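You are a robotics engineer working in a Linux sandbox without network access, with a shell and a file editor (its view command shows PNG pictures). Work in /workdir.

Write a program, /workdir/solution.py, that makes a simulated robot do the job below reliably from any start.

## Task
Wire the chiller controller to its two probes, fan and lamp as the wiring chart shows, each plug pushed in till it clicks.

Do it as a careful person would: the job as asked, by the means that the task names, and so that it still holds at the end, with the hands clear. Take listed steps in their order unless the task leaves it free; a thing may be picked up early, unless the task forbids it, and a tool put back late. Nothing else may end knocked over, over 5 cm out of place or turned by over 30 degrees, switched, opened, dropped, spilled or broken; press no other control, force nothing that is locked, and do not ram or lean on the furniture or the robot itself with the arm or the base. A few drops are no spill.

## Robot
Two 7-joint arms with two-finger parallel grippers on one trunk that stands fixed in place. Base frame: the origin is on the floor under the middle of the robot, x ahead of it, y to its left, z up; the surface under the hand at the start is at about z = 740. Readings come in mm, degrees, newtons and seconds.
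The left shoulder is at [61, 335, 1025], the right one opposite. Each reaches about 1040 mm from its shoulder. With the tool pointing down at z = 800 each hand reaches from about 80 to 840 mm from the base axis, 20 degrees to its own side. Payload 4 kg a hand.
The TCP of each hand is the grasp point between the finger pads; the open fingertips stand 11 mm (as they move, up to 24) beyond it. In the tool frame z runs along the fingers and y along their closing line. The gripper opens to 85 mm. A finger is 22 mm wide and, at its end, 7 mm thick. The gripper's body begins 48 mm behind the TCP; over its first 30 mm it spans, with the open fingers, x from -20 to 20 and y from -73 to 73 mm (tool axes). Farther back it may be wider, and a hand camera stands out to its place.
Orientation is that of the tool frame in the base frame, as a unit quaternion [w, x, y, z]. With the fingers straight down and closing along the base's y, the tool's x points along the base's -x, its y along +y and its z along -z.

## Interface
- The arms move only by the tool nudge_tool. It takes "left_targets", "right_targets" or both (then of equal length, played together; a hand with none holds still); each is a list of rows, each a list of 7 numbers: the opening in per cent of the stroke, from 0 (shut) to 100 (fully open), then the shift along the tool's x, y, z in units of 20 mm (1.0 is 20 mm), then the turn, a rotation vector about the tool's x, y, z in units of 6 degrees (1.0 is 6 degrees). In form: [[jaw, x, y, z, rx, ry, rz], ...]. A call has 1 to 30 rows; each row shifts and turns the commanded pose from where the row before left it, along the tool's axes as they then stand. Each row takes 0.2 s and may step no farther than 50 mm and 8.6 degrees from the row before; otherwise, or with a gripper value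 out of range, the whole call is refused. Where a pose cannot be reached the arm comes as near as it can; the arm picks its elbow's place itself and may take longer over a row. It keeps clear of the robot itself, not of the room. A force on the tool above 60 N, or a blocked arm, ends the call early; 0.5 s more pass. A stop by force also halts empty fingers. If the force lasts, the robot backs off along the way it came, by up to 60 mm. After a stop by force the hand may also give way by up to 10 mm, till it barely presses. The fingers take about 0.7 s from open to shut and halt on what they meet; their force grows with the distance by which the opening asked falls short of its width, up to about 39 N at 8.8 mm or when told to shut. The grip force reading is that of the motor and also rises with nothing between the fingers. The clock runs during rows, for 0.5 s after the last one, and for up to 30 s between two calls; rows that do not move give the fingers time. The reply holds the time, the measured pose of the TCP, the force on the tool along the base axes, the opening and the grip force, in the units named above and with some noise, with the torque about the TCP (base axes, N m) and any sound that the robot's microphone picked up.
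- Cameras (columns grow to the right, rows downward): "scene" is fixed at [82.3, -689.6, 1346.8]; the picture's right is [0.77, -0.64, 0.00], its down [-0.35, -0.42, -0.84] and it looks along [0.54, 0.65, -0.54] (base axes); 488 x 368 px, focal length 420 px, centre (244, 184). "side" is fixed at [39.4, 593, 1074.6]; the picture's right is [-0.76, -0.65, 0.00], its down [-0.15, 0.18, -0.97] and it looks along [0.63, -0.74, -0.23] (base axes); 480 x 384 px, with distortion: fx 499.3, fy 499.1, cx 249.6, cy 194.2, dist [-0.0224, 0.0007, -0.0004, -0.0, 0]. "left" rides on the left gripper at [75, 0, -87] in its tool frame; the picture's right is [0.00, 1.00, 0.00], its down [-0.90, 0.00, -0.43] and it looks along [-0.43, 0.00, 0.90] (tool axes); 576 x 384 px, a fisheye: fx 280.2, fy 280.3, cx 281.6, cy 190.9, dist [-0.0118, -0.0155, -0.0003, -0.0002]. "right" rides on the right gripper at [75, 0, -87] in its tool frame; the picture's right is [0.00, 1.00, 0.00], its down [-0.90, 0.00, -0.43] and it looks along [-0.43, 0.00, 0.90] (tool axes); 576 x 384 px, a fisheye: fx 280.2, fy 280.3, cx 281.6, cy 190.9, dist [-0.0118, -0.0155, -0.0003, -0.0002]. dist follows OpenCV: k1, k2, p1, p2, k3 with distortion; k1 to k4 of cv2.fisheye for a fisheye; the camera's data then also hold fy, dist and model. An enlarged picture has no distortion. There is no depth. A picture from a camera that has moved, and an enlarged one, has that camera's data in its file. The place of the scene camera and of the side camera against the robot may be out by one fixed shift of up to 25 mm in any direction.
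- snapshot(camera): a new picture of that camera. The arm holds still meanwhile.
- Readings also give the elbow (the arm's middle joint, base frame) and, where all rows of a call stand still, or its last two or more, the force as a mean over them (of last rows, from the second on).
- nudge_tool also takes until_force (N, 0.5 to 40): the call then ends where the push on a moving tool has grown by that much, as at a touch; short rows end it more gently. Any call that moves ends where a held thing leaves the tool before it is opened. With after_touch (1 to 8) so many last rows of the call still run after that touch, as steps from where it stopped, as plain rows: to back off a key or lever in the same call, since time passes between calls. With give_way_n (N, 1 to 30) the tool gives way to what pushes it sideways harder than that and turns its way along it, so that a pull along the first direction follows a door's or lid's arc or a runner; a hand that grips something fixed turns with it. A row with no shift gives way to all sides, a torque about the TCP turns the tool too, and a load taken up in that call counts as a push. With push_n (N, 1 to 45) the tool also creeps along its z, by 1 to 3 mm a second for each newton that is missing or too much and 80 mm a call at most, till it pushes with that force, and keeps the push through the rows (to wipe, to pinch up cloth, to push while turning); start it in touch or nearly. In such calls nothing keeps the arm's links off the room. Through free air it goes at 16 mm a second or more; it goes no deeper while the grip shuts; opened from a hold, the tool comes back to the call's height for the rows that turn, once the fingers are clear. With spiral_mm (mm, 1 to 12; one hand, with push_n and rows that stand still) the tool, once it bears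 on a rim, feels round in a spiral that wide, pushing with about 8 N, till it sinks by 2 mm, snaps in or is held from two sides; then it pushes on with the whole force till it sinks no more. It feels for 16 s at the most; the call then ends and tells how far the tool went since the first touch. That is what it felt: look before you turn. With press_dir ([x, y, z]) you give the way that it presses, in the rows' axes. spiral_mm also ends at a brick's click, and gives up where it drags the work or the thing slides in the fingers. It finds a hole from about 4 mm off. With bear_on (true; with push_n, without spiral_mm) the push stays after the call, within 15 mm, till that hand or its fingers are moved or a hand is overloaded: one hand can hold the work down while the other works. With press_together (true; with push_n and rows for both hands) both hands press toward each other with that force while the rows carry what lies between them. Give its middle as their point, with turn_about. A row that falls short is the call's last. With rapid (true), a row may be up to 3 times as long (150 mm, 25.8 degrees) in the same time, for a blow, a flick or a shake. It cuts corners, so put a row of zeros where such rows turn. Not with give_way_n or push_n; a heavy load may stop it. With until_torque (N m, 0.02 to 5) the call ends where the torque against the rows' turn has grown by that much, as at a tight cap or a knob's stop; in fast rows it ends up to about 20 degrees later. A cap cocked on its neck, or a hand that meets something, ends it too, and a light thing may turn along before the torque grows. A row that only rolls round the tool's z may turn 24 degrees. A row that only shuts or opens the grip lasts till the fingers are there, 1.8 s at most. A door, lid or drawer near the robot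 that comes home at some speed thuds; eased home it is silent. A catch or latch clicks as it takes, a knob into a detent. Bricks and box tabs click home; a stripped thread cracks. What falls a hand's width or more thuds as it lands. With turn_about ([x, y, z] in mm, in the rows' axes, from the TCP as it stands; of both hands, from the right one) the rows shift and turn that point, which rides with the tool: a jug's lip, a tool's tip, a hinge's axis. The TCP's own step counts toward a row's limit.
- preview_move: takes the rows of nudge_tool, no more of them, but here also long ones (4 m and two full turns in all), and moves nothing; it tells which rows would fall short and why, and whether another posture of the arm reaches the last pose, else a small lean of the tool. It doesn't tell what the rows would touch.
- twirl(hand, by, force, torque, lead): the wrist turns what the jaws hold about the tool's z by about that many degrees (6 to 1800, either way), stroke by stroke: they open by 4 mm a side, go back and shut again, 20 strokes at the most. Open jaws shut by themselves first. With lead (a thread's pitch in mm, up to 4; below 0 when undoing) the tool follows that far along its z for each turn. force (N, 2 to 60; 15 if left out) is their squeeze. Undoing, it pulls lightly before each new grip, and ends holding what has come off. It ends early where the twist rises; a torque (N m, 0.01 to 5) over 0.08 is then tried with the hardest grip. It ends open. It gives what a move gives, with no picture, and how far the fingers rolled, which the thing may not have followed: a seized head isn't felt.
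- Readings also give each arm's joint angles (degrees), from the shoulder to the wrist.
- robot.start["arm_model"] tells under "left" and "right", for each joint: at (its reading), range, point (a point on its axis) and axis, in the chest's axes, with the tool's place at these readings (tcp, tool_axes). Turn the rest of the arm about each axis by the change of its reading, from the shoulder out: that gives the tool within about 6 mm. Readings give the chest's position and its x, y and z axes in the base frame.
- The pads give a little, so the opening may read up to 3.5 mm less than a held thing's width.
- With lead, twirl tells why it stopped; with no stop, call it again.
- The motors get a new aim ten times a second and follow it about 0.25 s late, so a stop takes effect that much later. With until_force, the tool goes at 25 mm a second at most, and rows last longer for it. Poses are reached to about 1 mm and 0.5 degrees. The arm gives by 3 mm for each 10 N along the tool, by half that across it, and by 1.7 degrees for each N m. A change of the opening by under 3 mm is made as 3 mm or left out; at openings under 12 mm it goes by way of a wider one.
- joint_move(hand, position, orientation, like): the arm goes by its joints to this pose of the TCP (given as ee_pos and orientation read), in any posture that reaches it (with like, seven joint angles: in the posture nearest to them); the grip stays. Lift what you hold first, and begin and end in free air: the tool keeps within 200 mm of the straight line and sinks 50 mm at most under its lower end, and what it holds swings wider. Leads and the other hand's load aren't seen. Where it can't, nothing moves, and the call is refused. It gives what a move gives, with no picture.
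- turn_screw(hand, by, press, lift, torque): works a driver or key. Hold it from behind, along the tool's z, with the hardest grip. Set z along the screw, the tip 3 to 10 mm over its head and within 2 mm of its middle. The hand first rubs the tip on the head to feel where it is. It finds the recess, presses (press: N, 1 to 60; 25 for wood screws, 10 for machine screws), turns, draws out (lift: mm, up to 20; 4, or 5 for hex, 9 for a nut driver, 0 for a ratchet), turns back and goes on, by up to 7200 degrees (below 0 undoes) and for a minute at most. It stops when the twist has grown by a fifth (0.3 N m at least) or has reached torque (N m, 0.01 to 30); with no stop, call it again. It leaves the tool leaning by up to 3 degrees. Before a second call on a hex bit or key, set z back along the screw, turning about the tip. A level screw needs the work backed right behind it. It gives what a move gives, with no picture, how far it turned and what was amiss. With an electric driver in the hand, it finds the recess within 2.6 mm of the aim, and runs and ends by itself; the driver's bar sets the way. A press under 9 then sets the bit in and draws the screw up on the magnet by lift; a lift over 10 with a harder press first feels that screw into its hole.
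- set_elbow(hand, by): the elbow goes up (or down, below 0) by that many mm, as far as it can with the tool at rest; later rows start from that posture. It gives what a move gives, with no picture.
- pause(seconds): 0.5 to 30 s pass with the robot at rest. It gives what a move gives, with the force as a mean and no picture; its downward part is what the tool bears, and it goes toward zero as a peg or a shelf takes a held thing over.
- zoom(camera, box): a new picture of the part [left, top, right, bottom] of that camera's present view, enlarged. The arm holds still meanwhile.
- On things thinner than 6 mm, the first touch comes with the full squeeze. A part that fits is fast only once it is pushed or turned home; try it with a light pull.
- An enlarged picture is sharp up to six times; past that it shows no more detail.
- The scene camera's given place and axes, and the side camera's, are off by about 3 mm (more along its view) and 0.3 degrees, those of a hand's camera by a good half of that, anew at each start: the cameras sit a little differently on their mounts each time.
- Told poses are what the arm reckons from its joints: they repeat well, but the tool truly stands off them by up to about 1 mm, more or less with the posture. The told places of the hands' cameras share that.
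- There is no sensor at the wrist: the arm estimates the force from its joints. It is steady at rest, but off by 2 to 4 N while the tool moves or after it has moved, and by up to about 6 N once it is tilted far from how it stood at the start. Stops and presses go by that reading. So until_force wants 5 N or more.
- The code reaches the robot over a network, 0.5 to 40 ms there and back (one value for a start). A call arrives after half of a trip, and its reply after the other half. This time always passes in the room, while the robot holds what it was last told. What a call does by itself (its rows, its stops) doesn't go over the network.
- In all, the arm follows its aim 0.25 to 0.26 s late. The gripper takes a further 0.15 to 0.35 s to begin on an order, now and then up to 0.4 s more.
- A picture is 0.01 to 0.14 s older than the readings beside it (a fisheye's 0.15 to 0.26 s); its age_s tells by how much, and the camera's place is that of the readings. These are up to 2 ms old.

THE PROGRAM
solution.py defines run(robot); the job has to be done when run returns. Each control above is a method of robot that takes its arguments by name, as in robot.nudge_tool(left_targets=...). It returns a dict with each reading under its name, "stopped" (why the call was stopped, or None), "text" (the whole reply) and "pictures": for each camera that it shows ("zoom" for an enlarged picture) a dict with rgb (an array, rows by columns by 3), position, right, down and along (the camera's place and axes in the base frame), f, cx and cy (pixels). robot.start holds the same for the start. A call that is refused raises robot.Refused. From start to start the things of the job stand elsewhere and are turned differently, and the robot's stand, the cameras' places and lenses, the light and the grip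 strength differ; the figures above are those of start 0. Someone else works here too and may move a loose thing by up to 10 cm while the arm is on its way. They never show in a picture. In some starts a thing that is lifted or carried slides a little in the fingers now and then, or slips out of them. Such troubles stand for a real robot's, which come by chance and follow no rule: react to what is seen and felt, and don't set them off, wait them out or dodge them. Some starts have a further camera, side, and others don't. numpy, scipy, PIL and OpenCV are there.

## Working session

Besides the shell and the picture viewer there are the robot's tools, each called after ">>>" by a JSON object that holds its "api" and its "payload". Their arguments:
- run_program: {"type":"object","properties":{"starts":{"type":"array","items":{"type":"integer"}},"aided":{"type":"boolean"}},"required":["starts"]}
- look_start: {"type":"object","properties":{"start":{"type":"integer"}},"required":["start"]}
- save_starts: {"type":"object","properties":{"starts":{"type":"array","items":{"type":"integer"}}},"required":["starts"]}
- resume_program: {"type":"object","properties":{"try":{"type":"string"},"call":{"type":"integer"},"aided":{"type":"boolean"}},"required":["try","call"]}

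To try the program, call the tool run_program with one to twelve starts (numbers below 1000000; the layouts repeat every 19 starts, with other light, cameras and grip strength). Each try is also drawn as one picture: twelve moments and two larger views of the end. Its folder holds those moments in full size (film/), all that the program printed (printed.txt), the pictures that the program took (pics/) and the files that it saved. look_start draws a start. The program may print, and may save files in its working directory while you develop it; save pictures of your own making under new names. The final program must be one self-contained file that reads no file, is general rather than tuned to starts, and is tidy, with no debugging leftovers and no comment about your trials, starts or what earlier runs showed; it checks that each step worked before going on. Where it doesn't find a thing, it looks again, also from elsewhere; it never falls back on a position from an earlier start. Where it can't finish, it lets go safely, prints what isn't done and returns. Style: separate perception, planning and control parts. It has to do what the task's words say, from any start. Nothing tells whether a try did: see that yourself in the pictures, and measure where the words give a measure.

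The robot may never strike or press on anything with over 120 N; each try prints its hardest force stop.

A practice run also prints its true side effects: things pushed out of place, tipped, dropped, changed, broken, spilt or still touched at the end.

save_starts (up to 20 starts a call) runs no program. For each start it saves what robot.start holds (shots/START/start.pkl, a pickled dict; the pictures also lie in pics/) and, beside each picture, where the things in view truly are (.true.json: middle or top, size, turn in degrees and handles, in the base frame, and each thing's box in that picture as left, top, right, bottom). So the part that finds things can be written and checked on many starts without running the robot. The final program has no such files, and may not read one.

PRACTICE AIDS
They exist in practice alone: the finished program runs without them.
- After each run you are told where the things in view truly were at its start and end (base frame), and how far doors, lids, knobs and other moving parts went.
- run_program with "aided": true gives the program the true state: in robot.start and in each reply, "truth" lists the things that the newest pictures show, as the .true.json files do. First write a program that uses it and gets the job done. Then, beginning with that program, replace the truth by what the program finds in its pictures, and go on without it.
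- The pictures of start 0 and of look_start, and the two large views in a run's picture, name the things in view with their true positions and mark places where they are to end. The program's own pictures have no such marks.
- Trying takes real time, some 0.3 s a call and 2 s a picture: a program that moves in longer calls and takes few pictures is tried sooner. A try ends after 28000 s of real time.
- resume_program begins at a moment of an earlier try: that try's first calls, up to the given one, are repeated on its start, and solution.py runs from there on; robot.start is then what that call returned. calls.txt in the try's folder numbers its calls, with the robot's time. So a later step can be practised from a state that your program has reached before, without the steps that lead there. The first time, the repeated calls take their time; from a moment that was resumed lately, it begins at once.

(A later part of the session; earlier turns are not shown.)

```bash
cd /workdir && cat src/p2c_plugs.py src/p2d_held.py
```

```text
@dataclass(frozen=True)
class Plug:
    """A plug on the bench: the middle of its body and the way that its pin points."""
    colour: str
    place: np.ndarray
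    heading: float

    def along(self, distances):
        return self.place + np.multiply.outer(distances, level(self.heading))

    def around(self, along, across):
        return grid(self.place, level(self.heading), level(self.heading + 90.0), along, across)


def body_outline(eye):
    """Points on the outline of a plug's body seen from `eye`, with their outward ways and weights."""
    core = np.array([BODY_LENGTH, BODY_WIDTH, BODY_WIDTH]) / 2.0 - BODY_ROUNDING
    points, outward, weights = [], [], []
    for axis, half in zip(np.eye(3), core):
        across = np.cross(unit(eye), axis)
        shares = np.linspace(-1.0, 1.0, int(half))
        for way in (across, -across):
            way = way / (np.linalg.norm(way) + 1e-9)
            points += [np.sign(way) * core + BODY_ROUNDING * way + share * half * axis for share in shares]
            outward += [way] * len(shares)
            weights += [np.linalg.norm(across)] * len(shares)
    return np.array(points), np.array(outward), np.array(weights) / np.sum(weights)


def fit_body(view, strength, plug, shift, turn, edge):
    """The pose within `shift` mm and `turn` degrees whose outline best follows the colour's edge."""
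    eye = Rotation.from_euler("Z", -plug.heading, degrees=True).apply(view.place - plug.place)
    points, outward, weights = body_outline(eye)
    shares = np.linspace(-1.0, 1.0, 7)
    trials = np.stack(np.meshgrid(shares * shift, shares * shift, shares * turn), axis=-1).reshape(-1, 3)
    turns = Rotation.from_euler("Z", plug.heading + trials[:, 2:], degrees=True).as_matrix()
    places = plug.place + trials * [1.0, 1.0, 0.0]
    inner, outer = (view.sample(strength, places[:, None] + (points + side * edge * outward) @ turns.swapaxes(1, 2))
                    for side in (-1.0, 1.0))
    scores = np.nan_to_num(inner - outer) @ weights
    best = int(np.argmax(scores))
    return Plug(plug.colour, places[best], plug.heading + trials[best, 2]), scores[best]


def backness(view, strength, plug):
    """How much the plug's back shows a black sleeve and a lead of its colour."""
    rear = -BODY_LENGTH / 2
    sleeve = view.sample(view.light, plug.around(rear - np.linspace(4.0, 7.5, 5), [-1.5, 0.0, 1.5]) + UP * 1.5)
    bench = view.sample(view.light, plug.around(rear - np.linspace(4.0, 20.0, 5), [-16.0, -11.0, 11.0, 16.0]))
    lead = view.sample(strength, plug.around(rear - np.linspace(13.0, 24.0, 8), np.linspace(-6.0, 6.0, 13)))
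    return np.median(bench) - np.median(sleeve) + np.nan_to_num(lead).max(axis=0).mean()


def fit_plug(view, strength, colour, place):
    """The plug whose body lies about this place, with how well its outline fits; None if it is no plug.

    `strength` is the image of its colour, NaN where another lead is in the way.
    """
    rough = [fit_body(view, strength, Plug(colour, place, heading), 7.0, 15.0, 2.5) for heading in range(0, 180, 30)]
    plug = max(rough, key=lambda fit: fit[1])[0]
    for shift, turn, edge in ((2.4, 7.5, 1.5), (0.6, 2.4, 1.0)):
        plug, _ = fit_body(view, strength, plug, shift, turn, edge)
    _, contrast = fit_body(view, strength, plug, 0.0, 0.0, 2.0)
    plug = max((replace(plug, heading=wrap(plug.heading + turn)) for turn in (0.0, 180.0)),
               key=lambda turned: backness(view, strength, turned))
    lines = view.sample(strength, plug.around(np.linspace(-11.0, 11.0, 12), [-4.5, 0.0, 4.5]))
    lines = np.array([np.nanmedian(line) for line in lines if np.isfinite(line).sum() > 3])
    if len(lines) < 2:
        return None
    solid = lines.min() > max(0.65 * lines.max(), 0.12)
    whole = view.sees(plug.around([-24.0, 24.0], [-8.0, 8.0])).all()
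    if solid and whole and contrast > 0.35 * lines.max() and backness(view, strength, plug) > 0.55:
        return plug, contrast / lines.max()
    return None


def find_plugs(view, points):
    """The plugs that lie on a part of the bench (a grid of 1 mm), the best fitting first."""
    fits = []
    for colour, strength in view.colours.items():
        laid_flat = view.sample(strength, points)
        solid = cv2.morphologyEx(laid_flat, cv2.MORPH_OPEN, disc(4), borderValue=0.0)
        labels, count = ndimage.label(solid > np.maximum(0.14, 0.6 * ndimage.maximum_filter(laid_flat, 13)))
        blobs = (points[labels == index] for index in range(1, count + 1))
        uncovered = np.where(cv2.dilate(view.foreign(colour), disc(1)) > 0.0, np.nan, strength).astype(np.float32)
        fits += [fit_plug(view, uncovered, colour, blob.mean(axis=0)) for blob in blobs if 45 < len(blob) < 1500]
    return distinct([plug for plug, _ in sorted(filter(None, fits), key=lambda fit: -fit[1])])


def distinct(plugs):
    """These plugs without the later sightings of one that is listed already."""
    kept = []
    for plug in plugs:
        if not any(plug.colour == other.colour and np.linalg.norm(plug.place - other.place) < 13.0 for other in kept):
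            kept.append(plug)
    return kept


@dataclass(frozen=True)
class Marks:
    """How a plug is seen from behind, against where it should be."""
    ahead: np.ndarray       # of the sleeve's end, the sleeve's base and the body's front
    aside: float            # of the body, to the left

    @property
    def pitch(self):
        """How far the pin points up, where that is plain: a raised end of the plug seems farther ahead."""
        stretch = self.ahead[2] - self.ahead[0] + 0.5
        return float(np.degrees(stretch / (BODY_LENGTH + SLEEVE_LENGTH + 4.0))) if abs(stretch) > 2.8 else 0.0

    def slide_from(self, before):
        return float(np.median(np.abs(self.ahead - before.ahead)))


def steepest(profile, places, low, high):
    """The place between `low` and `high` at which a profile rises most steeply."""
    slope = ndimage.gaussian_filter1d(profile, 3.0, order=1)
    return places[np.argmax(np.where((places > low) & (places < high), slope, -np.inf))]


def mirror_line(image, places):
    """The place of the row about which an image is most nearly its own mirror image."""
    slope = ndimage.gaussian_filter1d(image, 2.0, axis=0, order=1)
    match = -sum(np.convolve(column, column) for column in slope.T)
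    middles = np.linspace(places[0], places[-1], len(match))
    return float(middles[np.argmax(np.where(np.abs(middles) < 5.0, match, -np.inf))])


def read_marks(view, plug):
    """The marks of a plug that should lie level at this pose, or None if it is not seen there."""
    along, across = np.arange(-55.0, 40.0, 0.2), np.arange(-14.0, 14.1, 0.2)
    points = plug.around(along, across) + UP * BODY_WIDTH / 2
    strength = view.sample(view.colours[plug.colour], points)
    aside = mirror_line(strength[:, (along > -32.0) & (along < 8.0)], across)
    middle = np.abs(across - aside) < 1.5
    profile = (view.sample(np.ptp(balanced(view.rgb), axis=2), points) * (strength > 0.2))[middle].mean(axis=0)
    base = steepest(profile, along, -33.0, -2.0)
    end = steepest(-profile, along, base - 17.0, base - 6.0)
    front = steepest(-profile, along, base + 19.0, base + 40.0)
    sleeve, body = (np.median(strength[middle][:, (along > low) & (along < high)])
                    for low, high in ((end, base), (base, front)))
    if body < max(0.2, 2.0 * sleeve):
        return None
    return Marks(np.array([end, base, front]) - expected_marks(view, plug), aside)


def is_covered(view, plug):
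    """Whether another lead is seen lying on a plug's body."""
    top = plug.around(np.arange(-12.0, 12.0), np.arange(-5.0, 5.5, 0.5)) + UP * BODY_WIDTH / 2
    return view.sample(view.foreign(plug.colour), top).mean() > 0.12


def expected_marks(view, plug):
    """Where the marks of a plug at this pose show on the level of its top face."""
    rounded = BODY_ROUNDING * (1.0 - np.sqrt(0.5))
    edges = ((-BODY_LENGTH / 2 - SLEEVE_LENGTH, 2.2), (-BODY_LENGTH / 2, 4.5),
             (BODY_LENGTH / 2 - rounded, BODY_WIDTH / 2 - rounded))
    points = np.array([plug.along(along) + UP * height for along, height in edges])
    return (view.hit(view.project(points), plug.place + UP * BODY_WIDTH / 2, UP) - plug.place) @ level(plug.heading)


@dataclass
class Scene:
    """What lies on the bench: the loose plugs, and the pictures in which they were found."""
    plugs: list
    views: list

    def shows(self, points, colours):
        """Whether one of these colours is seen at each of a two-dimensional array of points."""
        nearest = np.argmin([np.abs(points[..., 1] - view.place[1]) for view in self.views], axis=0)
        seen = [np.any([view.sample(view.colours[colour], points) > 0.22 for colour in colours], axis=0)
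                for view in self.views]
        return np.choose(nearest, seen)

    def mates(self, plug):
        return [other for other in self.plugs if other.colour == plug.colour and other is not plug]

    def plug_at(self, points, but):
        """A plug, other than the one left out, that lies where one of these points is; or None."""
        points = np.reshape(points, (-1, 1, 3))
        return next((plug for plug in self.plugs if plug is not but
                     and distance(points, plug.along(np.linspace(-18.0, 40.0, 15))).min() < 10.0), None)
```

```bash
cd /workdir && cat src/p3_plan.py
```

```text
# =============================================================================
# Planning
# =============================================================================

@dataclass(eq=False)
class Socket:
    name: str
    place: np.ndarray
    colour: str = ""
    gap: float = None       # how far its plug stands out from home; None while it is empty

    @property
    def filled(self):
        return self.gap is not None

    def plug(self, gap=0.0):
        """Its plug as it stands that far out from home."""
        return Plug(self.colour, self.place - AHEAD * (BODY_LENGTH / 2 + gap), 0.0)


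@dataclass
class Bench:
    """The row of boxes: the x of their faces, the y of the controller's middle, and their sockets."""
    face: float
    middle: float
    sockets: list = field(default_factory=list)

    @property
    def unfinished(self):
        return [socket for socket in self.sockets if socket.gap != 0.0]

    def at(self, before, aside, height):
        """The place `before` the faces and `aside` to the left of the controller's middle."""
        return np.array([self.face - before, self.middle + aside, height])

    def nearer_hand(self, place):
        return "left" if place[1] > self.middle else "right"

    def viewpoint(self, before, aside, height, tilt, heading=0.0):
        return stance_with(CAMERA_AT, self.at(before, aside, height), heading, tilt)

    def lookout(self, hand, outward=0.0):
        """Where a hand waits and looks down on its half of the bench, or stands that much farther out."""
        before, aside, height, tilt = LOOKOUT
        return self.viewpoint(before, (aside + outward) * SIDE[hand], height + 0.4 * outward, tilt,
                              0.15 * outward * SIDE[hand])

    def making_room(self, hand, stances):
        """Where a hand waits while the other goes through these stances."""
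        reach = max((stance.place[1] - self.middle) * SIDE[hand] for stance in stances)
        return self.lookout(hand, float(np.clip(reach + 110.0, 0.0, 400.0)))

    def half(self, hand):
        """A grid over the part of the bench that is seen from a hand's lookout."""
        return grid(self.at(0.0, 0.0, LYING_Z), LEFT * SIDE[hand], -AHEAD,
                    np.arange(-70.0, 470.0), np.arange(2.0, 300.0))

    def blocks(self):
        """Lowest and highest corners of blocks round the boxes and the plugs that are in them."""
        blocks = [(self.at(0.0, -105.0, TABLE_Z), self.at(-150.0, 105.0, TABLE_Z + 96.0)),
                  (self.at(24.0, -13.0, TABLE_Z), self.at(0.0, 13.0, TABLE_Z + 5.0))]
        for socket in self.sockets:
            if socket.name not in PORTS:
                blocks.append((socket.place + [0.0, -39.0, -36.0], socket.place + [80.0, 39.0, 35.0]))
                blocks.append((socket.place + [15.0, -39.0, 0.0], socket.place + [80.0, 39.0, 111.0]))
            if socket.filled:
                blocks.append((socket.place + [-50.0, -7.0, -7.0], socket.place + [0.0, 7.0, 7.0]))
        return np.array(blocks).transpose(1, 0, 2)

    def clears(self, stance, opening):
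        """Whether the hand keeps off the blocks in this stance."""
        low, high = self.blocks()
        points = stance.pose.to_base(hand_outline(opening))[:, None]
        return np.linalg.norm(np.maximum(np.maximum(low - points, points - high), 0.0), axis=-1).min() > 3.0


def hand_outline(opening):
    """Points on the outside of the gripper and its camera, in the tool frame."""
    half = opening / 2
    sections = ((FINGERTIP, 11.0, half + 7.5), (-5.0, 13.0, half + 14.0), (-27.0, 20.0, half + 33.0),
                (-45.0, 20.0, half / 2 + 49.0), (-69.0, 20.0, half / 3 + 63.0), (-95.0, 40.0, 40.0))
    ring = np.array([(x, y) for x in np.linspace(-1.0, 1.0, 5) for y in np.linspace(-1.0, 1.0, 7)])
    rings = np.array([np.c_[ring * (depth, width), np.full(len(ring), z)] for z, depth, width in sections])
    shares = np.linspace(0.0, 1.0, 4)[:, None, None, None]
    camera = CAMERA_AT + np.c_[ring * (22.0, 48.0), np.full(len(ring), 6.0)]
    return np.vstack([(rings[:-1] * (1.0 - shares) + rings[1:] * shares).reshape(-1, 3), camera])


def is_within_reach(hand, stance):
    return REACH[0] < np.linalg.norm(stance.pose.to_base(WRIST) - SHOULDER * [1.0, SIDE[hand], 1.0]) < REACH[1]


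@dataclass(frozen=True)
class Grip:
    """A way to take a plug: by its body (offset 0) or elsewhere along it, with the hand facing either way."""
    hand: str
    offset: float = 0.0
    turn: float = 0.0
    height: float = LOW_GRIP
    pitch: float = 0.0      # of the plug in the fingers, pin up

    @property
    def point(self):
        """The point of the plug's axis between the pads, in the tool frame."""
        return HEEL + np.array([BODY_LENGTH / 2, 0.0, BODY_WIDTH / 2 - self.height]) @ tool_axes(0.0, GRIP_TILT)

    @property
    def pads(self):
        """How far along the plug the pads' middle is from the body's."""
        return self.offset - 3.0 * np.cos(np.radians(self.turn))

    def stance(self, plug):
        heading = wrap(plug.heading + self.turn, 20.0 * SIDE[self.hand])
        return stance_with(self.point, plug.along(self.offset), heading, GRIP_TILT - self.pitch)

    def held(self, pose, colour):
        """The plug that this grip holds while the hand has that pose."""
        heading = stance_of(pose, 0.0).heading - self.turn
        return Plug(colour, pose.to_base(self.point) - level(heading) * self.offset, heading)

    def as_seen(self, marks):
        """This grip with the plug where its marks show it."""
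        return replace(self, offset=-marks.ahead.mean(), pitch=marks.pitch)


@dataclass(frozen=True)
class Move:
    """What to do next with a plug.

    "connect" takes it to its socket and "press" pushes it home there. The others bring it to `goal`:
    "shift" carries it, "rake" pulls it along from behind and "drag" slides it under the fingertips.
    """
    kind: str
    plug: Plug
    socket: Socket
    grip: Grip
    goal: Plug = None

    def repeats(self, other):
        return (self.kind == other.kind and replace(other.grip, height=self.grip.height) == self.grip
                and self.plug.colour == other.plug.colour and distance(self.plug.place, other.plug.place) < 6.0)


def socket_for(bench, scene, plug):
    """The empty socket for a plug: of a lead's two ends, the left one goes to the left socket."""
    empty = sorted((s for s in bench.sockets if s.colour == plug.colour and not s.filled), key=lambda s: s.place[1])
    if len(empty) == 2 and scene.mates(plug):
        return empty[int(plug.place[1] > scene.mates(plug)[0].place[1])]
    return min(empty, key=lambda socket: distance(socket.place, plug.place), default=None)


def foreign(plug):
    return [colour for colour in HUES if colour != plug.colour]


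def lead_beside(scene, plug, grip):
    """For either finger, whether a lead lies where it comes down."""
    along = grip.pads + np.arange(-13.0, 14.0, 2.0)
    return [scene.shows(plug.around(along, side * np.arange(8.0, 22.0, 2.0)) - UP * 4.0, foreign(plug)).any()
            or scene.shows(plug.around(along, [side * 19.0, side * 21.0]), [plug.colour]).any() for side in (-1, 1)]


def lead_over(scene, plug, middle):
    """Whether another lead lies over a plug, within a finger's breadth round this place along it."""
    top = plug.around(middle + np.arange(-14.0, 15.0, 2.0), [-2.0, 0.0, 2.0]) + UP * 6.0
    return scene.shows(top, foreign(plug)).any()


def plug_beside(scene, plug, grip):
    """The other plug that lies where a finger is to come down, or None."""
    return scene.plug_at(plug.around(grip.pads + np.arange(-14.0, 15.0, 2.0), [-16.0, 16.0]), but=plug)


def free_spot(bench, scene, plug, grip):
    """A pose near a plug's own in which it can be taken properly, or None."""
    proper = Grip(bench.nearer_hand(plug.place))
    anchors = [socket.place for socket in bench.sockets if socket.colour == plug.colour and socket.filled]

    def is_sound(spot):
        way = spot.place - plug.place
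        drawn_out = not grip.offset or way @ level(plug.heading) * np.sign(grip.offset) > 40.0
        slack = all(distance(spot.place, anchor) < max(LEAD_LENGTH - 80.0, distance(plug.place, anchor))
                    for anchor in anchors)
        handy = -45.0 < wrap(spot.heading) * SIDE[proper.hand] < 125.0 and abs(spot.place[1] - bench.middle) < 300.0
        return drawn_out and slack and handy and np.linalg.norm(way) > 20.0

    def is_free(spot):
        # The stiff lead may turn the plug back once it is let go.
        later = [proper.stance(replace(spot, heading=heading)) for heading in (spot.heading, plug.heading, 0.0)]
        ground = spot.around(np.arange(-26.0, 48.0, 3.0), np.arange(-21.0, 22.0, 3.0))
        return (abs(grip.stance(spot).heading - grip.stance(plug).heading) < 100.0
                and is_within_reach(grip.hand, grip.stance(spot))
                and all(is_within_reach(proper.hand, stance) for stance in later)
                and not scene.shows(ground, foreign(plug)).any()
                and all(bench.clears(stance, GRIP_OPENING + 12.0) for stance in (grip.stance(spot), later[0])))

    spots = [Plug(plug.colour, bench.at(before, plug.place[1] - bench.middle + aside, LYING_Z), plug.heading + turn)
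             for before, aside, turn in product(range(85, 200, 16), range(-192, 193, 16), (0, -45, 45, -90, 90))]
    spots.sort(key=lambda spot: distance(spot.place, plug.place) + 1.5 * abs(spot.heading - plug.heading))
    return next(filter(is_free, filter(is_sound, spots)), None)


def pushing_stance(bench, kind, plug):
    """The fingertips on the bench behind a plug, for a "rake", or flat on its top, for a "drag".

    They go as far in as the boxes allow; None if that is not far enough.
    """
    heading = float(np.clip(wrap(2.0 * (plug.heading + 90.0)) / 2.0, -25.0, 25.0))
    if kind == "rake":
        stances = (stance_with(HEEL, plug.along(-3.0) + level(heading) * behind - UP * 5.0, heading, 20.0)
                   for behind in (14.0, 12.0))
    else:
        stances = (stance_with(HEEL, plug.along(-1.0) - level(heading) * short + UP * BODY_WIDTH / 2, heading, 2.0)
                   for short in range(8, 25))
    return next((stance for stance in stances if bench.clears(stance, RAKE_OPENING)), None)


def way_off_boxes(bench, scene, plug):
    """The shift that gives the hand room at a plug, and leaves some for those that lie behind it."""
    lane = [other.place[0] - plug.place[0] for other in scene.plugs
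            if other is not plug and abs(other.place[1] - plug.place[1]) < 60.0]
    wanted = 84.0 + 40.0 * sum(behind > 0.0 for behind in lane) - (bench.face - plug.place[0])
    return -AHEAD * max(min([wanted] + [-behind - 34.0 for behind in lane if behind < 0.0]), 24.0)


def pushes_for(bench, scene, plug, socket):
    """The pushes that would take a plug off the boxes or away from another plug, each with its cost."""
    grip = Grip(bench.nearer_hand(plug.place))
    if not bench.clears(grip.stance(plug), GRIP_OPENING):
        urgency = -10.0 - (bench.face - plug.place[0]) / 20.0
        goal = replace(plug, place=plug.place + way_off_boxes(bench, scene, plug))
        if not scene.plug_at(grid(plug.place, AHEAD, LEFT, [14.0, 24.0, 34.0], [-14.0, 0.0, 14.0]), but=plug):
            yield urgency, Move("rake", plug, socket, grip, goal)
        yield urgency + 0.3 + 4.0 * lead_over(scene, plug, 0.0), Move("drag", plug, socket, grip, goal)
    elif other := plug_beside(scene, plug, grip):
        aside = level(plug.heading + 90.0)
        goal = replace(plug, place=plug.place + aside * np.copysign(28.0, (plug.place - other.place) @ aside))
        if bench.clears(grip.stance(goal), GRIP_OPENING):
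            yield 5.0 + 4.0 * lead_over(scene, plug, 0.0), Move("drag", plug, socket, grip, goal)


def covering(bench, scene, colour):
    """How much the arc of this lead, once it is plugged in, would lie over other leads' plugs."""
    ends = [socket.place for socket in bench.sockets if socket.colour == colour]
    share = np.linspace(0.0, 1.0, 40)[:, None]
    arc = ends[0] + (ends[1] - ends[0]) * share ** 2 * (3.0 - 2.0 * share) - AHEAD * (40.0 + 720.0 * share * (1.0 - share))
    return sum(max(0.0, 1.0 - distance(arc, plug.place).min() / 50.0) for plug in scene.plugs if plug.colour != colour)


def turn_cost(bench, scene, plug, socket):
    """Low for the plug that should go first: a begun lead is finished, then leads that cover no plugs."""
    mates = scene.mates(plug)
    if not mates:
        return 0.0
    before = bench.face - (plug.place[0] + mates[0].place[0]) / 2
    return 1.0 + 2.0 * covering(bench, scene, plug.colour) + before / 150.0 - distance(socket.place, mates[0].place) / 3000.0


def grips_for(bench, scene, plug, socket):
    """The moves that begin by taking a plug, each with its cost."""
    near = bench.nearer_hand(plug.place)
    for hand, offset, turn in product((near, OTHER[near]), (0.0, 33.0, -24.0, -45.0), (0.0, 180.0)):
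        grip = Grip(hand, offset, turn)
        beside = sum(lead_beside(scene, plug, grip))
        grip = replace(grip, height=HIGH_GRIP if beside and offset == 0.0 else LOW_GRIP)
        stance = grip.stance(plug)
        if not bench.clears(stance, GRIP_OPENING):
            continue
        blocked = lead_over(scene, plug, grip.pads) or plug_beside(scene, plug, grip) is not None
        cost = turn_cost(bench, scene, plug, socket) + 1.5 * (hand != near) + abs(stance.heading) / 300.0 + 8.0 * blocked
        if offset == turn == 0.0:
            yield cost + 0.3 * beside, Move("connect", plug, socket, grip)
        yield cost + 4.0 + abs(offset) / 40.0 + (1.5 if offset else 0.3) * beside, Move("shift", plug, socket, grip)


def ranked_moves(bench, scene, tried):
    """All moves, the most promising first; those that are like the ones tried before fall behind."""
    moves = [(-20.0, Move("press", socket.plug(socket.gap), socket, Grip(bench.nearer_hand(socket.place))))
             for socket in bench.unfinished if socket.filled]
    for plug in scene.plugs:
        if socket := socket_for(bench, scene, plug):
            moves += [*pushes_for(bench, scene, plug, socket), *grips_for(bench, scene, plug, socket)]

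    def rank(item):
        cost, move = item
        return cost + sum(2.5 * move.repeats(other) + 0.2 * (move.socket is other.socket) for other in tried)

    for _, move in sorted(moves, key=rank):
        if sum(move.repeats(other) for other in tried) >= 3:
            continue
        if move.kind == "shift":
            if goal := free_spot(bench, scene, move.plug, move.grip):
                yield replace(move, goal=goal)
        elif move.kind not in ("rake", "drag") or pushing_stance(bench, move.kind, move.plug):
            yield move


def approach_path(stance):
    return [stance.shifted(UP * 140.0), stance.shifted(UP * 45.0)]


def carry_path(bench, grip, plug, socket):
    """From the bench to the look before the socket. The plug is turned first, so that its lead bows outward."""
    def holding(before, y, height, heading=0.0):
        return grip.stance(Plug(plug.colour, np.array([bench.face - before, y, height]), heading))

    before, y = bench.face - plug.place[0], plug.place[1]
    swing = -70.0 * np.sin(np.radians(plug.heading))
    ready = BODY_LENGTH / 2 + PIN_LENGTH + LOOK_GAP
    return [holding(before, y, LYING_Z + 18.0, plug.heading), holding(max(before, 90.0), y, CARRY_Z, plug.heading),
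            holding(90.0, y + swing, CARRY_Z), holding(90.0, socket.place[1], CARRY_Z),
            holding(ready, socket.place[1], SOCKET_Z + 18.0), holding(ready, socket.place[1], SOCKET_Z)]


def shift_path(grip, plug, goal):
    """From the bench to another place on it. A plug that is not held by its body is first drawn out lengthwise."""
    start = grip.stance(plug).shifted(level(plug.heading) * np.sign(grip.offset) * 40.0 + UP * 8.0)
    end = grip.stance(goal)
    return [start, start.shifted(UP * 25.0), end.shifted(UP * 33.0), end.shifted(UP * 8.0)]


def path_of(bench, move):
    """The stances that the hand goes through in a move."""
    if move.kind in ("rake", "drag"):
        stance = pushing_stance(bench, move.kind, move.plug)
        return [*approach_path(stance), stance, stance.shifted((move.goal.place - move.plug.place) * 1.3)]
    stance = move.grip.stance(move.plug)
    if move.kind == "shift":
        return [*approach_path(stance), stance, *shift_path(move.grip, move.plug, move.goal)]
    carry = carry_path(bench, move.grip, move.plug, move.socket) if move.kind == "connect" else []
    return [*approach_path(stance), stance, *carry, move.grip.stance(move.socket.plug())]
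```

```bash
cd /workdir && cat src/p4a_arms.py src/p5_task.py
```

```text
# =============================================================================
# Control
# =============================================================================

class Trouble(Exception):
    """A step did not work."""


def require(condition, trouble):
    if not condition:
        raise Trouble(trouble)


def pose_in(reading, hand):
    w, x, y, z = reading[hand + "_orientation"]
    return Pose(np.array(reading[hand + "_ee_pos"], float), Rotation.from_quat([x, y, z, w]).as_matrix())


def rows_between(aim, poses, jaw):
    """nudge_tool's rows that lead from the commanded pose through these poses."""
    rows = []
    for pose in poses:
        rows.append([jaw, *(aim.to_tool(pose.place) / 20.0).tolist(), *(aim.turn_to(pose) / 6.0).tolist()])
        aim = pose
    return rows


def equally_long(paths):
    length = max(len(poses) for poses in paths.values())
    return {hand: poses + poses[-1:] * (length - len(poses)) for hand, poses in paths.items()}


class Arms:
    """Moves the hands and takes their pictures; keeps track of the commanded poses."""

    def __init__(self, robot):
        self.robot = robot
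        self.reading = robot.start
        self.aim = {hand: self.pose(hand) for hand in HANDS}
        self.heading = dict.fromkeys(HANDS, 0.0)
        self.jaw = dict.fromkeys(HANDS, 100.0)
        self.posture = {hand: self.joints(hand) for hand in HANDS}

    def pose(self, hand):
        return pose_in(self.reading, hand)

    def stance(self, hand):
        """The commanded stance."""
        return stance_of(self.aim[hand], self.heading[hand])

    def force(self, hand):
        return np.array(self.reading[hand + "_ft_force"], float)

    def opening(self, hand):
        return float(self.reading[hand + "_grip_width"])

    def joints(self, hand):
        return np.array(self.reading[hand + "_joint angles"], float)

    def heard_click(self):
        return any(sound in str(self.reading.get("heard")) for sound in ("snap", "click"))

    def is_at(self, hand, pose):
        now = self.pose(hand)
        return np.linalg.norm(now.place - pose.place) < 3.0 and np.linalg.norm(now.turn_to(pose)) < 1.8

    def steps(self, hand, stances, step, turn):
        """Poses from the commanded one along these stances, at most `step` mm and `turn` degrees apart."""
        start = self.stance(hand)
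        count = int(np.ceil(np.linalg.norm(self.aim[hand].turn_to(start.pose)) / turn - 0.05))
        poses = [self.aim[hand].towards(start.pose, (i + 1) / count) for i in range(count)]
        for end in stances:
            angle = np.hypot(end.heading - start.heading, end.tilt - start.tilt)
            count = int(np.ceil(max(np.linalg.norm(end.place - start.place) / step, angle / turn, 1e-3)))
            poses += [start.towards(end, (i + 1) / count).pose for i in range(count)]
            start = end
        return poses

    def targets(self, paths):
        return {hand + "_targets": rows_between(self.aim[hand], poses, self.jaw[hand]) for hand, poses in paths.items()}

    def play(self, paths, **options):
        """Runs lists of poses, one for each hand; tells whether they ran without a stop."""
        paths = equally_long(paths)
        for first in range(0, max(len(poses) for poses in paths.values()), 30):
            part = {hand: poses[first:first + 30] for hand, poses in paths.items()}
            try:
                self.reading = self.robot.nudge_tool(**self.targets(part), **options)
            except self.robot.Refused as refusal:
                raise Trouble(f"a move was refused ({refusal})") from refusal
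            for hand, poses in part.items():
                ends = [stance_of(pose, 0.0).heading for pose in poses]
                self.heading[hand] = float(np.unwrap([self.heading[hand], *ends], period=360.0)[-1])
                self.aim[hand] = self.pose(hand) if self.reading["stopped"] else poses[-1]
            if self.reading["stopped"] and "until_force" not in options and "spiral_mm" not in options: print("   STOP", self.reading["t"], self.reading["stopped"][:150], [self.pose(h).place.round() for h in part])  # DEV
            if self.reading["stopped"]:
                return False
        return True

    def move(self, hand, stances, step, **options):
        """Moves one hand where it may touch things; tells whether it ran without a stop."""
        return self.play({hand: self.steps(hand, stances, step, 6.0)}, **options)

    def travel(self, paths, step=45.0):
        """Moves hands through free air and lets them settle; tells whether they arrived.

        In free air the measured pose tells the commanded one, so any error in its reckoning is taken out.
        """
        for _ in range(2):
            if not self.play({hand: self.steps(hand, path + path[-1:], step, 8.0) for hand, path in paths.items()}):
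                return False
            missed = [hand for hand, path in paths.items() if not self.is_at(hand, path[-1].pose)]
            for hand in paths:
                self.aim[hand] = self.aim[hand].towards(self.pose(hand), 1.0 if hand in missed else 0.4)
            paths = {hand: paths[hand][-1:] for hand in missed}
            if not paths:
                return True
            print("   missed", missed, [l for l in self.reading["text"].splitlines() if "reach" in l or "stopped" in l])  # DEV
        return False

    def can_reach(self, paths):
        paths = equally_long({hand: self.steps(hand, path, 1000.0, 60.0) for hand, path in paths.items()})
        try:
            reply = self.robot.preview_move(**self.targets(paths))
        except self.robot.Refused:
            print("   preview refused")  # DEV
            return False
        if "every row is in reach" not in reply["text"]: print("   preview:", reply["text"][:260])  # DEV
        return "every row is in reach" in reply["text"]

    def take_posture(self, hand, stance):
        """Goes to a stance by the joints, in the posture from which the work begins."""
        x, y, z, w = Rotation.from_matrix(stance.pose.axes).as_quat().tolist()
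        try:
            self.reading = self.robot.joint_move(hand=hand, position=stance.place.tolist(),
                                                 orientation=[w, x, y, z], like=list(POSTURE))
        except self.robot.Refused:
            return self.travel({hand: [stance]})
        if self.reading["stopped"]: print("   STOP joint_move", self.reading["t"], self.reading["stopped"][:150])  # DEV
        self.aim[hand], self.heading[hand], self.posture[hand] = self.pose(hand), stance.heading, self.joints(hand)
        return self.is_at(hand, stance.pose)

    def has_left_posture(self, hand):
        return np.abs(self.joints(hand) - self.posture[hand]).max() > 30.0

    def set_opening(self, hand, width):
        """Sets the opening that the next rows ask for."""
        self.jaw[hand] = float(np.clip(100.0 * width / STROKE, 0.0, 100.0))

    def grip(self, hand, width):
        """Opens or shuts the fingers where the hand stands; returns the opening reached."""
        self.set_opening(hand, width)
        self.play({hand: [self.aim[hand]] * 3})
        return self.opening(hand)

    def snapshot(self, hand):
        return View(self.robot.snapshot(camera=hand)["pictures"][hand])

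    def zoom(self, hand, points):
        """An enlarged picture of the part of the hand camera's view that holds these points."""
        lens = View(self.robot.start["pictures"][hand])
        as_at_start = pose_in(self.robot.start, hand).to_base(self.pose(hand).to_tool(points))
        pixels = lens.project(as_at_start).reshape(-1, 2)
        size = np.array(lens.rgb.shape[1::-1])
        low, high = pixels.min(axis=0), pixels.max(axis=0)
        half = np.clip(high - low, 96.0, size) / 2.0
        middle = np.clip((low + high) / 2.0, half, size - half)
        box = [int(round(value)) for value in (*(middle - half), *(middle + half))]
        return View(self.robot.zoom(camera=hand, box=box)["pictures"]["zoom"])


class Surveyor:
    """Moves the hands' cameras about to find the sockets, read the chart and see how things lie."""

    # Viewpoints: how far before the faces, how far aside, the camera's height and the hand's tilt.
    ROW_VIEWS = ((290.0, 170.0, 1050.0, 25.0), (250.0, 140.0, 1010.0, 27.0), (310.0, 260.0, 1070.0, 25.0))
    CHART_VIEWS = ((150.0, 40.0, 1180.0, 38.0), (110.0, 120.0, 1160.0, 36.0), (130.0, -40.0, 1200.0, 36.0))
    BENCH_VIEWS = ((230.0, 150.0, 1020.0, 0.0), (180.0, 330.0, 1030.0, -5.0), (270.0, 280.0, 1060.0, 5.0))
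    SOCKET_VIEWS = ((200.0, 0.0, 970.0, GRIP_TILT), (150.0, 0.0, 1010.0, 5.0))

    def __init__(self, arms):
        self.arms = arms

    def find_bench(self):
        """The row of boxes, with the colour that the chart gives each socket."""
        box = self.find_box()
        rough = Bench(box[0] - 10.0, box[1] - 180.0)
        for hand in HANDS:
            self.arms.take_posture(hand, rough.lookout(hand))
        places = self.find_all_sockets(rough)
        bench = Bench(np.mean([place[0] for place in places.values()]), np.mean([places[port][1] for port in PORTS]))
        colours = self.find_wiring(bench)
        bench.sockets = [Socket(name, np.array([bench.face, place[1], SOCKET_Z]), colours[name])
                         for name, place in places.items()]
        return bench

    def find_box(self):
        box = find_blue_box(View(self.arms.robot.start["pictures"]["left"]))
        for place in ((400.0, 200.0), (300.0, 280.0), (500.0, 100.0)):
            if box is None:
                self.arms.travel({"left": [Stance(np.array([*place, 1130.0]), 0.0, 15.0)]})
                box = find_blue_box(self.arms.snapshot("left"))
        require(box is not None, "the boxes were not found")
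        return box

    def go_both(self, bench, before, aside, height, tilt):
        """Takes the hands to a viewpoint and to its mirror image."""
        self.arms.travel({hand: [bench.viewpoint(before, aside * SIDE[hand], height, tilt)] for hand in HANDS})

    def go_alone(self, bench, hand, stance):
        self.arms.travel({hand: [stance], OTHER[hand]: [bench.making_room(OTHER[hand], [stance])]})

    def find_all_sockets(self, rough):
        earlier = []
        for before, aside, height, tilt in self.ROW_VIEWS:
            self.go_both(rough, before, aside, height, tilt)
            sightings = []
            for hand, offset in product(HANDS, (-110.0, 70.0)):
                middle = rough.at(0.0, (aside + offset) * SIDE[hand], SOCKET_Z)
                view = self.arms.zoom(hand, grid(middle, LEFT, UP, [-120.0, 120.0], [-15.0, 45.0]))
                sightings += [(place, read_label(view, place))
                              for place in find_sockets(view, middle, across=150.0, upright=36.0, plain=True)]
            earlier += sightings
            if places := name_sockets(sightings) or name_sockets(earlier):
                return places
        raise Trouble("the sockets and their labels were not all made out")

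    def find_wiring(self, bench):
        for viewpoint in self.CHART_VIEWS:
            self.go_alone(bench, "left", bench.viewpoint(*viewpoint))
            view = self.arms.snapshot("left")
            if bars := find_bars(view, bench.face):
                view = self.arms.zoom("left", chart_points(bars, [-0.2, 2.0], [-0.8, 3.5]))
                if colours := read_chart(view, bench.face):
                    return colours
        raise Trouble("the chart could not be read")

    def go_to_lookouts(self, bench):
        """Takes the hands to their lookouts, and unwinds an arm whose joints have wandered."""
        self.go_both(bench, *LOOKOUT)
        print("       joints", *[self.arms.joints(hand).round().astype(int) for hand in HANDS])  # DEV
        for hand in HANDS:
            if self.arms.has_left_posture(hand):
                self.arms.take_posture(hand, bench.lookout(hand))

    def scenes(self, bench):
        """The loose plugs, as seen from the lookouts and then from other viewpoints."""
        self.go_to_lookouts(bench)
        yield self.scene(bench)
        for viewpoint in self.BENCH_VIEWS:
            self.go_both(bench, *viewpoint)
            yield self.scene(bench)

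    def scene(self, bench):
        views = [self.arms.snapshot(hand) for hand in HANDS]
        seated = [socket.plug(socket.gap).place for socket in bench.sockets if socket.filled]
        sightings = []
        for hand, view in zip(HANDS, views):
            behind_seated = [view.hit(view.project(place), UP * LYING_Z, UP) for place in seated]
            sightings += [(abs(plug.place[1] - view.place[1]), plug) for plug in find_plugs(view, bench.half(hand))
                          if all(distance(plug.place, place) > 14.0 for place in behind_seated)]
        return Scene(distinct([plug for _, plug in sorted(sightings, key=lambda item: item[0])]), views)

    def inspect(self, bench, socket):
        """Looks whether a socket is empty, or how far its plug stands out; where it is hidden, nothing changes."""
        hand, half_in = bench.nearer_hand(socket.place), 6.0
        for before, aside, height, tilt in self.SOCKET_VIEWS:
            self.go_alone(bench, hand, bench.viewpoint(before, socket.place[1] - bench.middle + aside, height, tilt))
            view = self.arms.zoom(hand, socket.plug().around([-70.0, 40.0], [-20.0, 20.0]))
            marks = read_marks(view, socket.plug(half_in))
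            print(f"{self.arms.reading['t']:6.1f} inspect {socket.name} {marks and (half_in - marks.ahead).round(1)} {marks and round(marks.aside, 1)}")  # DEV
            if find_sockets(view, socket.place, across=12.0, upright=12.0, plain=True):
                socket.gap = None
                return
            if marks:
                gap = half_in - marks.ahead[:2].mean()
                socket.gap = 0.0 if socket.gap == 0.0 and gap < 7.0 else max(gap, 1.0)
                return


class Handler:
    """Carries out one move with one hand, and checks each step of it."""

    def __init__(self, arms, bench, move):
        self.arms, self.bench, self.move = arms, bench, move
        self.hand, self.grip = move.grip.hand, move.grip
        self.was_at_socket = move.kind == "press"
        self.room = {OTHER[self.hand]: [bench.making_room(OTHER[self.hand], path_of(bench, move))]}

    def say(self, text): print(f"{self.arms.reading['t']:6.1f}    {text}")  # DEV
    def is_in_reach(self):
        return self.arms.can_reach({self.hand: path_of(self.bench, self.move), **self.room})

    def run(self):
        try:
            {"connect": self.connect, "press": self.press, "shift": self.shift,
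             "rake": self.push_along, "drag": self.push_along}[self.move.kind]()
        finally:
            self.withdraw()

    def withdraw(self):
        """Lets go, and goes up clear of the leads and boxes."""
        if self.arms.jaw[self.hand] == 0.0:
            self.arms.grip(self.hand, GRIP_OPENING)
        stance = self.arms.stance(self.hand)
        clear = stance.shifted(-stance.pose.axes[:, 2] * 35.0)
        self.arms.travel({self.hand: [clear, clear.raised_to(max(clear.place[2], TABLE_Z + 200.0))]}, step=35.0)

    def approach(self, stance, opening):
        self.arms.set_opening(self.hand, opening)
        require(self.arms.travel({self.hand: approach_path(stance), **self.room}), "the hand did not get over the plug")

    def look_closely(self):
        """Sees where the plug under the hand lies now."""
        plug = self.move.plug
        view = self.arms.snapshot(self.hand)
        for seen in find_plugs(view, plug.around(np.arange(-45.0, 45.0), np.arange(-35.0, 35.0))):
            turned = abs(wrap(seen.heading - plug.heading))
            if seen.colour == plug.colour and distance(seen.place, plug.place) < 14.0 and turned < 25.0:
                self.say(f"close look {(seen.place - plug.place).round(1)[:2]} {wrap(seen.heading - plug.heading):.1f}")  # DEV
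                return seen
        raise Trouble("the plug is no longer where it was seen")

    def push_along(self):
        """Rakes or drags a plug over the bench with the fingertips."""
        arms, hand, move = self.arms, self.hand, self.move
        self.approach(pushing_stance(self.bench, move.kind, move.plug).shifted(-AHEAD * 15.0), RAKE_OPENING)
        plug = self.look_closely()
        down = pushing_stance(self.bench, move.kind, plug) or pushing_stance(self.bench, move.kind, move.plug)
        arms.travel({hand: [down.shifted(-down.pose.axes[:, 2] * 20.0)]}, step=15.0)
        way = move.goal.place - move.plug.place
        if move.kind == "rake":
            arms.move(hand, [down], 4.0, until_force=6.0)
            start, way = arms.stance(hand), way + unit(way) * 6.0
        else:
            require(not arms.move(hand, [down.shifted(-UP * 7.0)], 3.0, until_force=6.0), "the fingers missed the plug")
            start, way = arms.stance(hand).shifted(-UP * 2.5), way * 1.3
        self.say(f"{move.kind} heel {(arms.pose(hand).to_base(HEEL) - plug.place).round(1)} way {way.round()}")  # DEV
        end = start.shifted(way)
        arms.move(hand, [start, end, end.shifted(UP * 8.0 - unit(way) * 3.0)], 4.0)

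    def take(self):
        """Takes the plug where it lies now; returns its pose on the bench."""
        self.approach(self.grip.stance(self.move.plug), GRIP_OPENING)
        plug = self.look_closely()
        require(self.bench.clears(self.grip.stance(plug), GRIP_OPENING - 6.0), "the plug is too near the boxes")
        self.grasp(plug)
        return plug

    def grasp(self, plug):
        arms, hand = self.arms, self.hand
        stance = self.grip.stance(plug)
        stance = replace(stance, heading=wrap(stance.heading, arms.stance(hand).heading))
        require(arms.travel({hand: [stance.shifted(UP * 16.0)]}, step=15.0), "the hand did not get down to the plug")
        arms.move(hand, [stance], 5.0, until_force=8.0)
        require(arms.pose(hand).place[2] - stance.place[2] < 3.5, "the fingers came down on something")
        width = arms.grip(hand, 0.0)
        self.say(f"width {width} off {(arms.pose(hand).place - stance.place).round(1)} F {arms.force(hand)}")  # DEV
        require((BODY_WIDTH - 1.5 if self.grip.offset == 0.0 else 1.5) < width < BODY_WIDTH + 1.5, "the grip missed")
        self.grip = replace(self.grip, height=self.grip.height + arms.pose(hand).place[2] - stance.place[2])

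    def shift(self):
        """Lays a plug down where it can be taken properly."""
        plug = self.take()
        self.lay_down(shift_path(self.grip, plug, self.move.goal))

    def lay_down(self, path):
        self.arms.travel({self.hand: path}, step=20.0)
        self.arms.move(self.hand, [path[-1].shifted(-UP * 7.0)], 4.0, until_force=6.0)

    def look_at_held(self, grip):
        """A picture of the plug in the fingers, and its marks against where this grip should have it."""
        plug = grip.held(self.arms.pose(self.hand), self.move.plug.colour)
        view = self.arms.zoom(self.hand, plug.around([-36.0, 90.0], [-15.0, 15.0]))
        marks = read_marks(view, plug)
        self.say(f"marks {marks and marks.ahead.round(1)} {marks and round(marks.aside, 1)} pitch {marks and round(marks.pitch, 1)} width {self.arms.opening(self.hand)}")  # DEV
        return view, marks

    def connect(self):
        """Takes a plug to its socket and pushes it home; if that fails, the plug is laid back."""
        arms, hand, socket = self.arms, self.hand, self.move.socket
        plug = self.take()
        grip = self.grip
        view, taken = self.look_at_held(grip)
        require(taken, "the plug is not seen between the fingers")
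        require(not is_covered(view, plug), "another lead lies on the plug")
        path = carry_path(self.bench, grip, plug, socket)
        try:
            require(arms.travel({hand: path}, step=25.0), "the plug did not get to its socket")
            view, marks = self.look_at_held(grip)
            require(marks and arms.opening(hand) > BODY_WIDTH - 2.0, "the plug slipped out")
            holes = find_sockets(view, socket.place, across=12.0, upright=12.0, plain=False)
            self.say(f"holes {[(h - socket.place).round(1)[:2] for h in holes]} slide {(marks.ahead - taken.ahead).round(1)}")  # DEV
            require(marks.slide_from(taken) < 3.0 and abs(marks.pitch) < 12.0, "the plug sits askew in the fingers")
            hole = socket.place + (holes[0] - socket.place) * [0.5, 1.0, 0.0] if holes else socket.place
            self.grip = grip.as_seen(marks)
            target = replace(socket, place=hole - LEFT * marks.aside)
            self.was_at_socket = True
            require(self.push_home(target, self.enter(target)), "the plug did not click")
            socket.gap = 0.0
        except Trouble:
            arms.snapshot(hand)  # DEV
            if arms.opening(hand) > 2.0:
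                stance = arms.stance(hand)
                arms.move(hand, [stance.shifted(AHEAD * min(path[-1].place[0] - stance.place[0], 0.0))], 6.0)
                self.lay_down([*path[-2:0:-1], grip.stance(plug).shifted(UP * 8.0)])
            raise

    def press(self):
        """Pushes home a plug that stands in its socket."""
        self.approach(self.grip.stance(self.move.plug), GRIP_OPENING)
        self.grasp(self.move.plug)
        socket = self.move.socket
        clicked = self.push_home(socket, self.arms.force(self.hand))
        require(clicked or self.depth(socket) > PIN_LENGTH - 3.0, "the plug did not go home")
        socket.gap = 0.0

    def depth(self, socket):
        """How far the held plug's pin is in a socket."""
        plug = self.grip.held(self.arms.pose(self.hand), socket.colour)
        return plug.place[0] - socket.plug(PIN_LENGTH).place[0]

    def enter(self, socket):
        """Brings the pin into the hole, feeling for it if need be; returns the force before the touch."""
        arms, hand = self.arms, self.hand

        def at_depth(depth):
            return self.grip.stance(socket.plug(PIN_LENGTH - depth))

        arms.travel({hand: [at_depth(-5.0)]}, step=8.0)
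        rest = arms.force(hand)
        arms.move(hand, [at_depth(8.0)], 3.0)
        self.say(f"entered {self.depth(socket):.1f} F {(arms.force(hand) - rest).round(1)}")  # DEV
        if self.depth(socket) < 5.0:
            arms.move(hand, [at_depth(self.depth(socket) - 1.5)], 4.0)
            arms.play({hand: [arms.aim[hand]] * 2}, push_n=10.0, spiral_mm=7.0,
                      press_dir=(AHEAD @ arms.aim[hand].axes).tolist())
            self.say(f"spiral {self.depth(socket):.1f} at {(self.grip.held(arms.pose(hand), '').place - socket.plug().place).round(1)} {arms.reading['stopped']}")  # DEV
            require(self.depth(socket) > 6.0, "the pin did not find the hole")
        return rest

    def push_home(self, socket, rest):
        """Pushes in short steps till the plug clicks; tells whether it did."""
        arms, hand = self.arms, self.hand
        clicked = arms.heard_click()
        log = []  # DEV
        for _ in range(25):
            load, depth = arms.force(hand) - rest, self.depth(socket)
            log.append(f"{depth:.0f}:{-load[0]:.0f}")  # DEV
            if (clicked and depth > PIN_LENGTH - 5.0) or -load[0] > HARDEST_PUSH or depth > PIN_LENGTH + 8.0:
                break
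            arms.move(hand, [self.yielding_step(load)], 10.0)
            clicked = clicked or arms.heard_click()
        self.say(f"clicked {clicked} at {(self.grip.held(arms.pose(hand), '').place - socket.plug().place).round(1)} " + " ".join(log))  # DEV
        arms.move(hand, [stance_of(arms.pose(hand), 0.0)], 6.0)
        return clicked or arms.heard_click()

    def yielding_step(self, load):
        """A step into the socket that gives way to side loads and undoes the arm's sag, lest the pin jam."""
        aim, now = self.arms.stance(self.hand), stance_of(self.arms.pose(self.hand), 0.0)
        place = aim.pose.to_base(self.grip.point) + [3.5, *np.clip(load[1:] * [0.28, 0.18], -2.0, 2.0)]
        sag = GRIP_TILT - self.grip.pitch - now.tilt
        return stance_with(self.grip.point, place, aim.heading - 0.7 * now.heading, aim.tilt + 0.7 * sag)


def next_handler(arms, surveyor, bench, tried):
    """The best move that is in reach, or None; where one look shows none, it looks from elsewhere."""
    for scene in surveyor.scenes(bench):
        print(f"{arms.reading['t']:6.1f} see " + " ".join(f"{p.colour[0]}({bench.face - p.place[0]:.0f},{p.place[1] - bench.middle:.0f},{p.heading:.0f})" for p in scene.plugs))  # DEV
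        for move in ranked_moves(bench, scene, tried):
            handler = Handler(arms, bench, move)
            if handler.is_in_reach():
                return handler
    return None


def wire_up(arms, surveyor, bench):
    """Makes move after move till all plugs are seen to be home or nothing more can be tried."""
    tried = []
    for _ in range(36):
        handler = next_handler(arms, surveyor, bench, tried)
        if handler is None:
            return
        move = handler.move
        print(f"       == {move.kind} {move.plug.colour} {move.socket.name} {move.grip.hand} {move.grip.offset} {move.grip.turn} {move.grip.height} {move.goal and (move.goal.place - move.plug.place).round()[:2]} {move.goal and round(move.goal.heading - move.plug.heading)}")  # DEV
        tried.append(move)
        try:
            handler.run()
        except Trouble as trouble:
            print(f"The {move.plug.colour} plug for {move.socket.name}: {trouble}.")
            if handler.was_at_socket:
                surveyor.inspect(bench, move.socket)
        if not bench.unfinished:
            for socket in bench.sockets:
                surveyor.inspect(bench, socket)
        if not bench.unfinished:
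            return


def run(robot):
    arms = Arms(robot)
    surveyor = Surveyor(arms)
    bench = None
    try:
        bench = surveyor.find_bench()
        print(f"face {bench.face:.1f} middle {bench.middle:.1f}", [(s.name, s.colour, round(s.place[1] - bench.middle)) for s in bench.sockets])  # DEV
        wire_up(arms, surveyor, bench)
        surveyor.go_to_lookouts(bench)
    except Trouble as trouble:
        print(f"Stopped: {trouble}.")
    if bench is None:
        print("Not done: no lead is plugged in.")
    elif bench.unfinished:
        print("Not done:", ", ".join(f"the {socket.colour} plug for {socket.name}" for socket in bench.unfinished))
    else:
        print("Done: all eight plugs are home.")
```

```bash
cd /workdir && cut -c1-220 runs/018_start1/log.txt | tail -40; ls runs/018_start1/pics | grep png | tail -16
```

```text
 165.1    holes [array([-4.6,  0.5]), array([13.8,  1.4])] slide [-0.2 -0.4 -0.2]
 167.9    entered 7.9 F [-0.5 -1.4  0.5]
 173.6    clicked True at [-1.9 -0.1 -0.1] 8:0 10:4 13:4 16:5 17:10 18:14 23:11 26:11 28:14
       joints [-53  33 -84  97  34  80 144] [-17  38 -78  89  37  84 117]
 179.3 see y(107,236,80) b(195,-220,-93) y(83,-254,-91)
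       == connect blue PORT 4 right 0.0 0.0 2.6 None None
 183.8    close look [-3.1 -5.2] 0.0
 187.9    width 14.1 off [-0.   0.2 -0.2] F [ 1.6 -2.1 -0.8]
 187.9    marks [-1.  -0.7 -0.6] 0.4 pitch 0.0 width 14.1
 193.1    marks [-2.  -1.7 -1.8] 0.1 pitch 0.0 width 14.1
 193.1    holes [array([ 2.1, -0.3])] slide [-1.  -1.  -1.2]
 196.1    entered 7.7 F [-0.5  0.2 -0.1]
 202.6    clicked True at [-0.1  0.2  0.4] 8:0 10:3 12:7 17:3 18:7 19:11 19:13 24:12 28:13 30:15
       joints [-53  33 -84  97  34  81 144] [-16  37 -77  89  36  83 118]
 208.8 see y(106,236,82) y(85,-256,-92)
       == connect yellow PORT 3 left 0.0 0.0 2.6 None None
 213.0    close look [-1.   1.2] 1.7
 217.1    width 14.1 off [0.7 0.1 0.5] F [-0.9 -0.4  2.1]
 217.1    marks [-0.8 -1.  -1.6] 0.4 pitch 0.0 width 14.1
 223.0    marks [-1.8 -1.5 -2.2] 0.4 pitch 0.0 width 14.1
 223.0    holes [array([-5.4,  0.5])] slide [-1.  -0.6 -0.6]
 225.9    entered 7.5 F [ 0.2 -0.4  0.7]
 231.8    clicked True at [-1.5 -0.4  0.2] 8:-0 10:2 13:2 16:3 18:6 21:8 23:8 26:9 28:12
       joints [-53  34 -85  97  34  81 143] [-16  36 -76  88  35  83 118]
 238.4 see y(96,-247,-112) g(125,111,117)
       == connect yellow SHELF LAMP right 0.0 0.0 2.6 None None
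 243.6    close look [-5.4 -5.2] -0.8
 247.9    width 14.1 off [-0.1 -0.3  0.2] F [-0.5 -1.6 -0.9]
 247.9    marks [-1.2 -1.  -0.8] 0.8 pitch 0.0 width 14.1
 253.9    marks [-2.2 -1.9 -2. ] -0.5 pitch 0.0 width 14.1
 253.9    holes [array([0.9, 0.6])] slide [-1.  -1.  -1.2]
 256.9    entered 7.7 F [-2.2  1.  -0.7]
 263.5    clicked True at [ 0.5 -0.8  0. ] 8:2 11:3 12:6 17:6 19:10 20:16 23:13 25:14 29:16 31:18
       joints [-52  34 -85  97  34  82 143] [-15  34 -72  88  33  82 121]
 269.1 see 
 271.1 see 
 273.1 see 
 275.2 see 
       joints [-53  33 -83  97  33  80 144] [-15  35 -73  88  33  82 120]
Not done: the green plug for AIR PROBE
200_left.png
204_zoom.png
207_zoom.png
223_left.png
224_right.png
227_right.png
231_zoom.png
234_zoom.png
251_left.png
252_right.png
254_left.png
255_right.png
257_left.png
258_right.png
260_left.png
261_right.png
```

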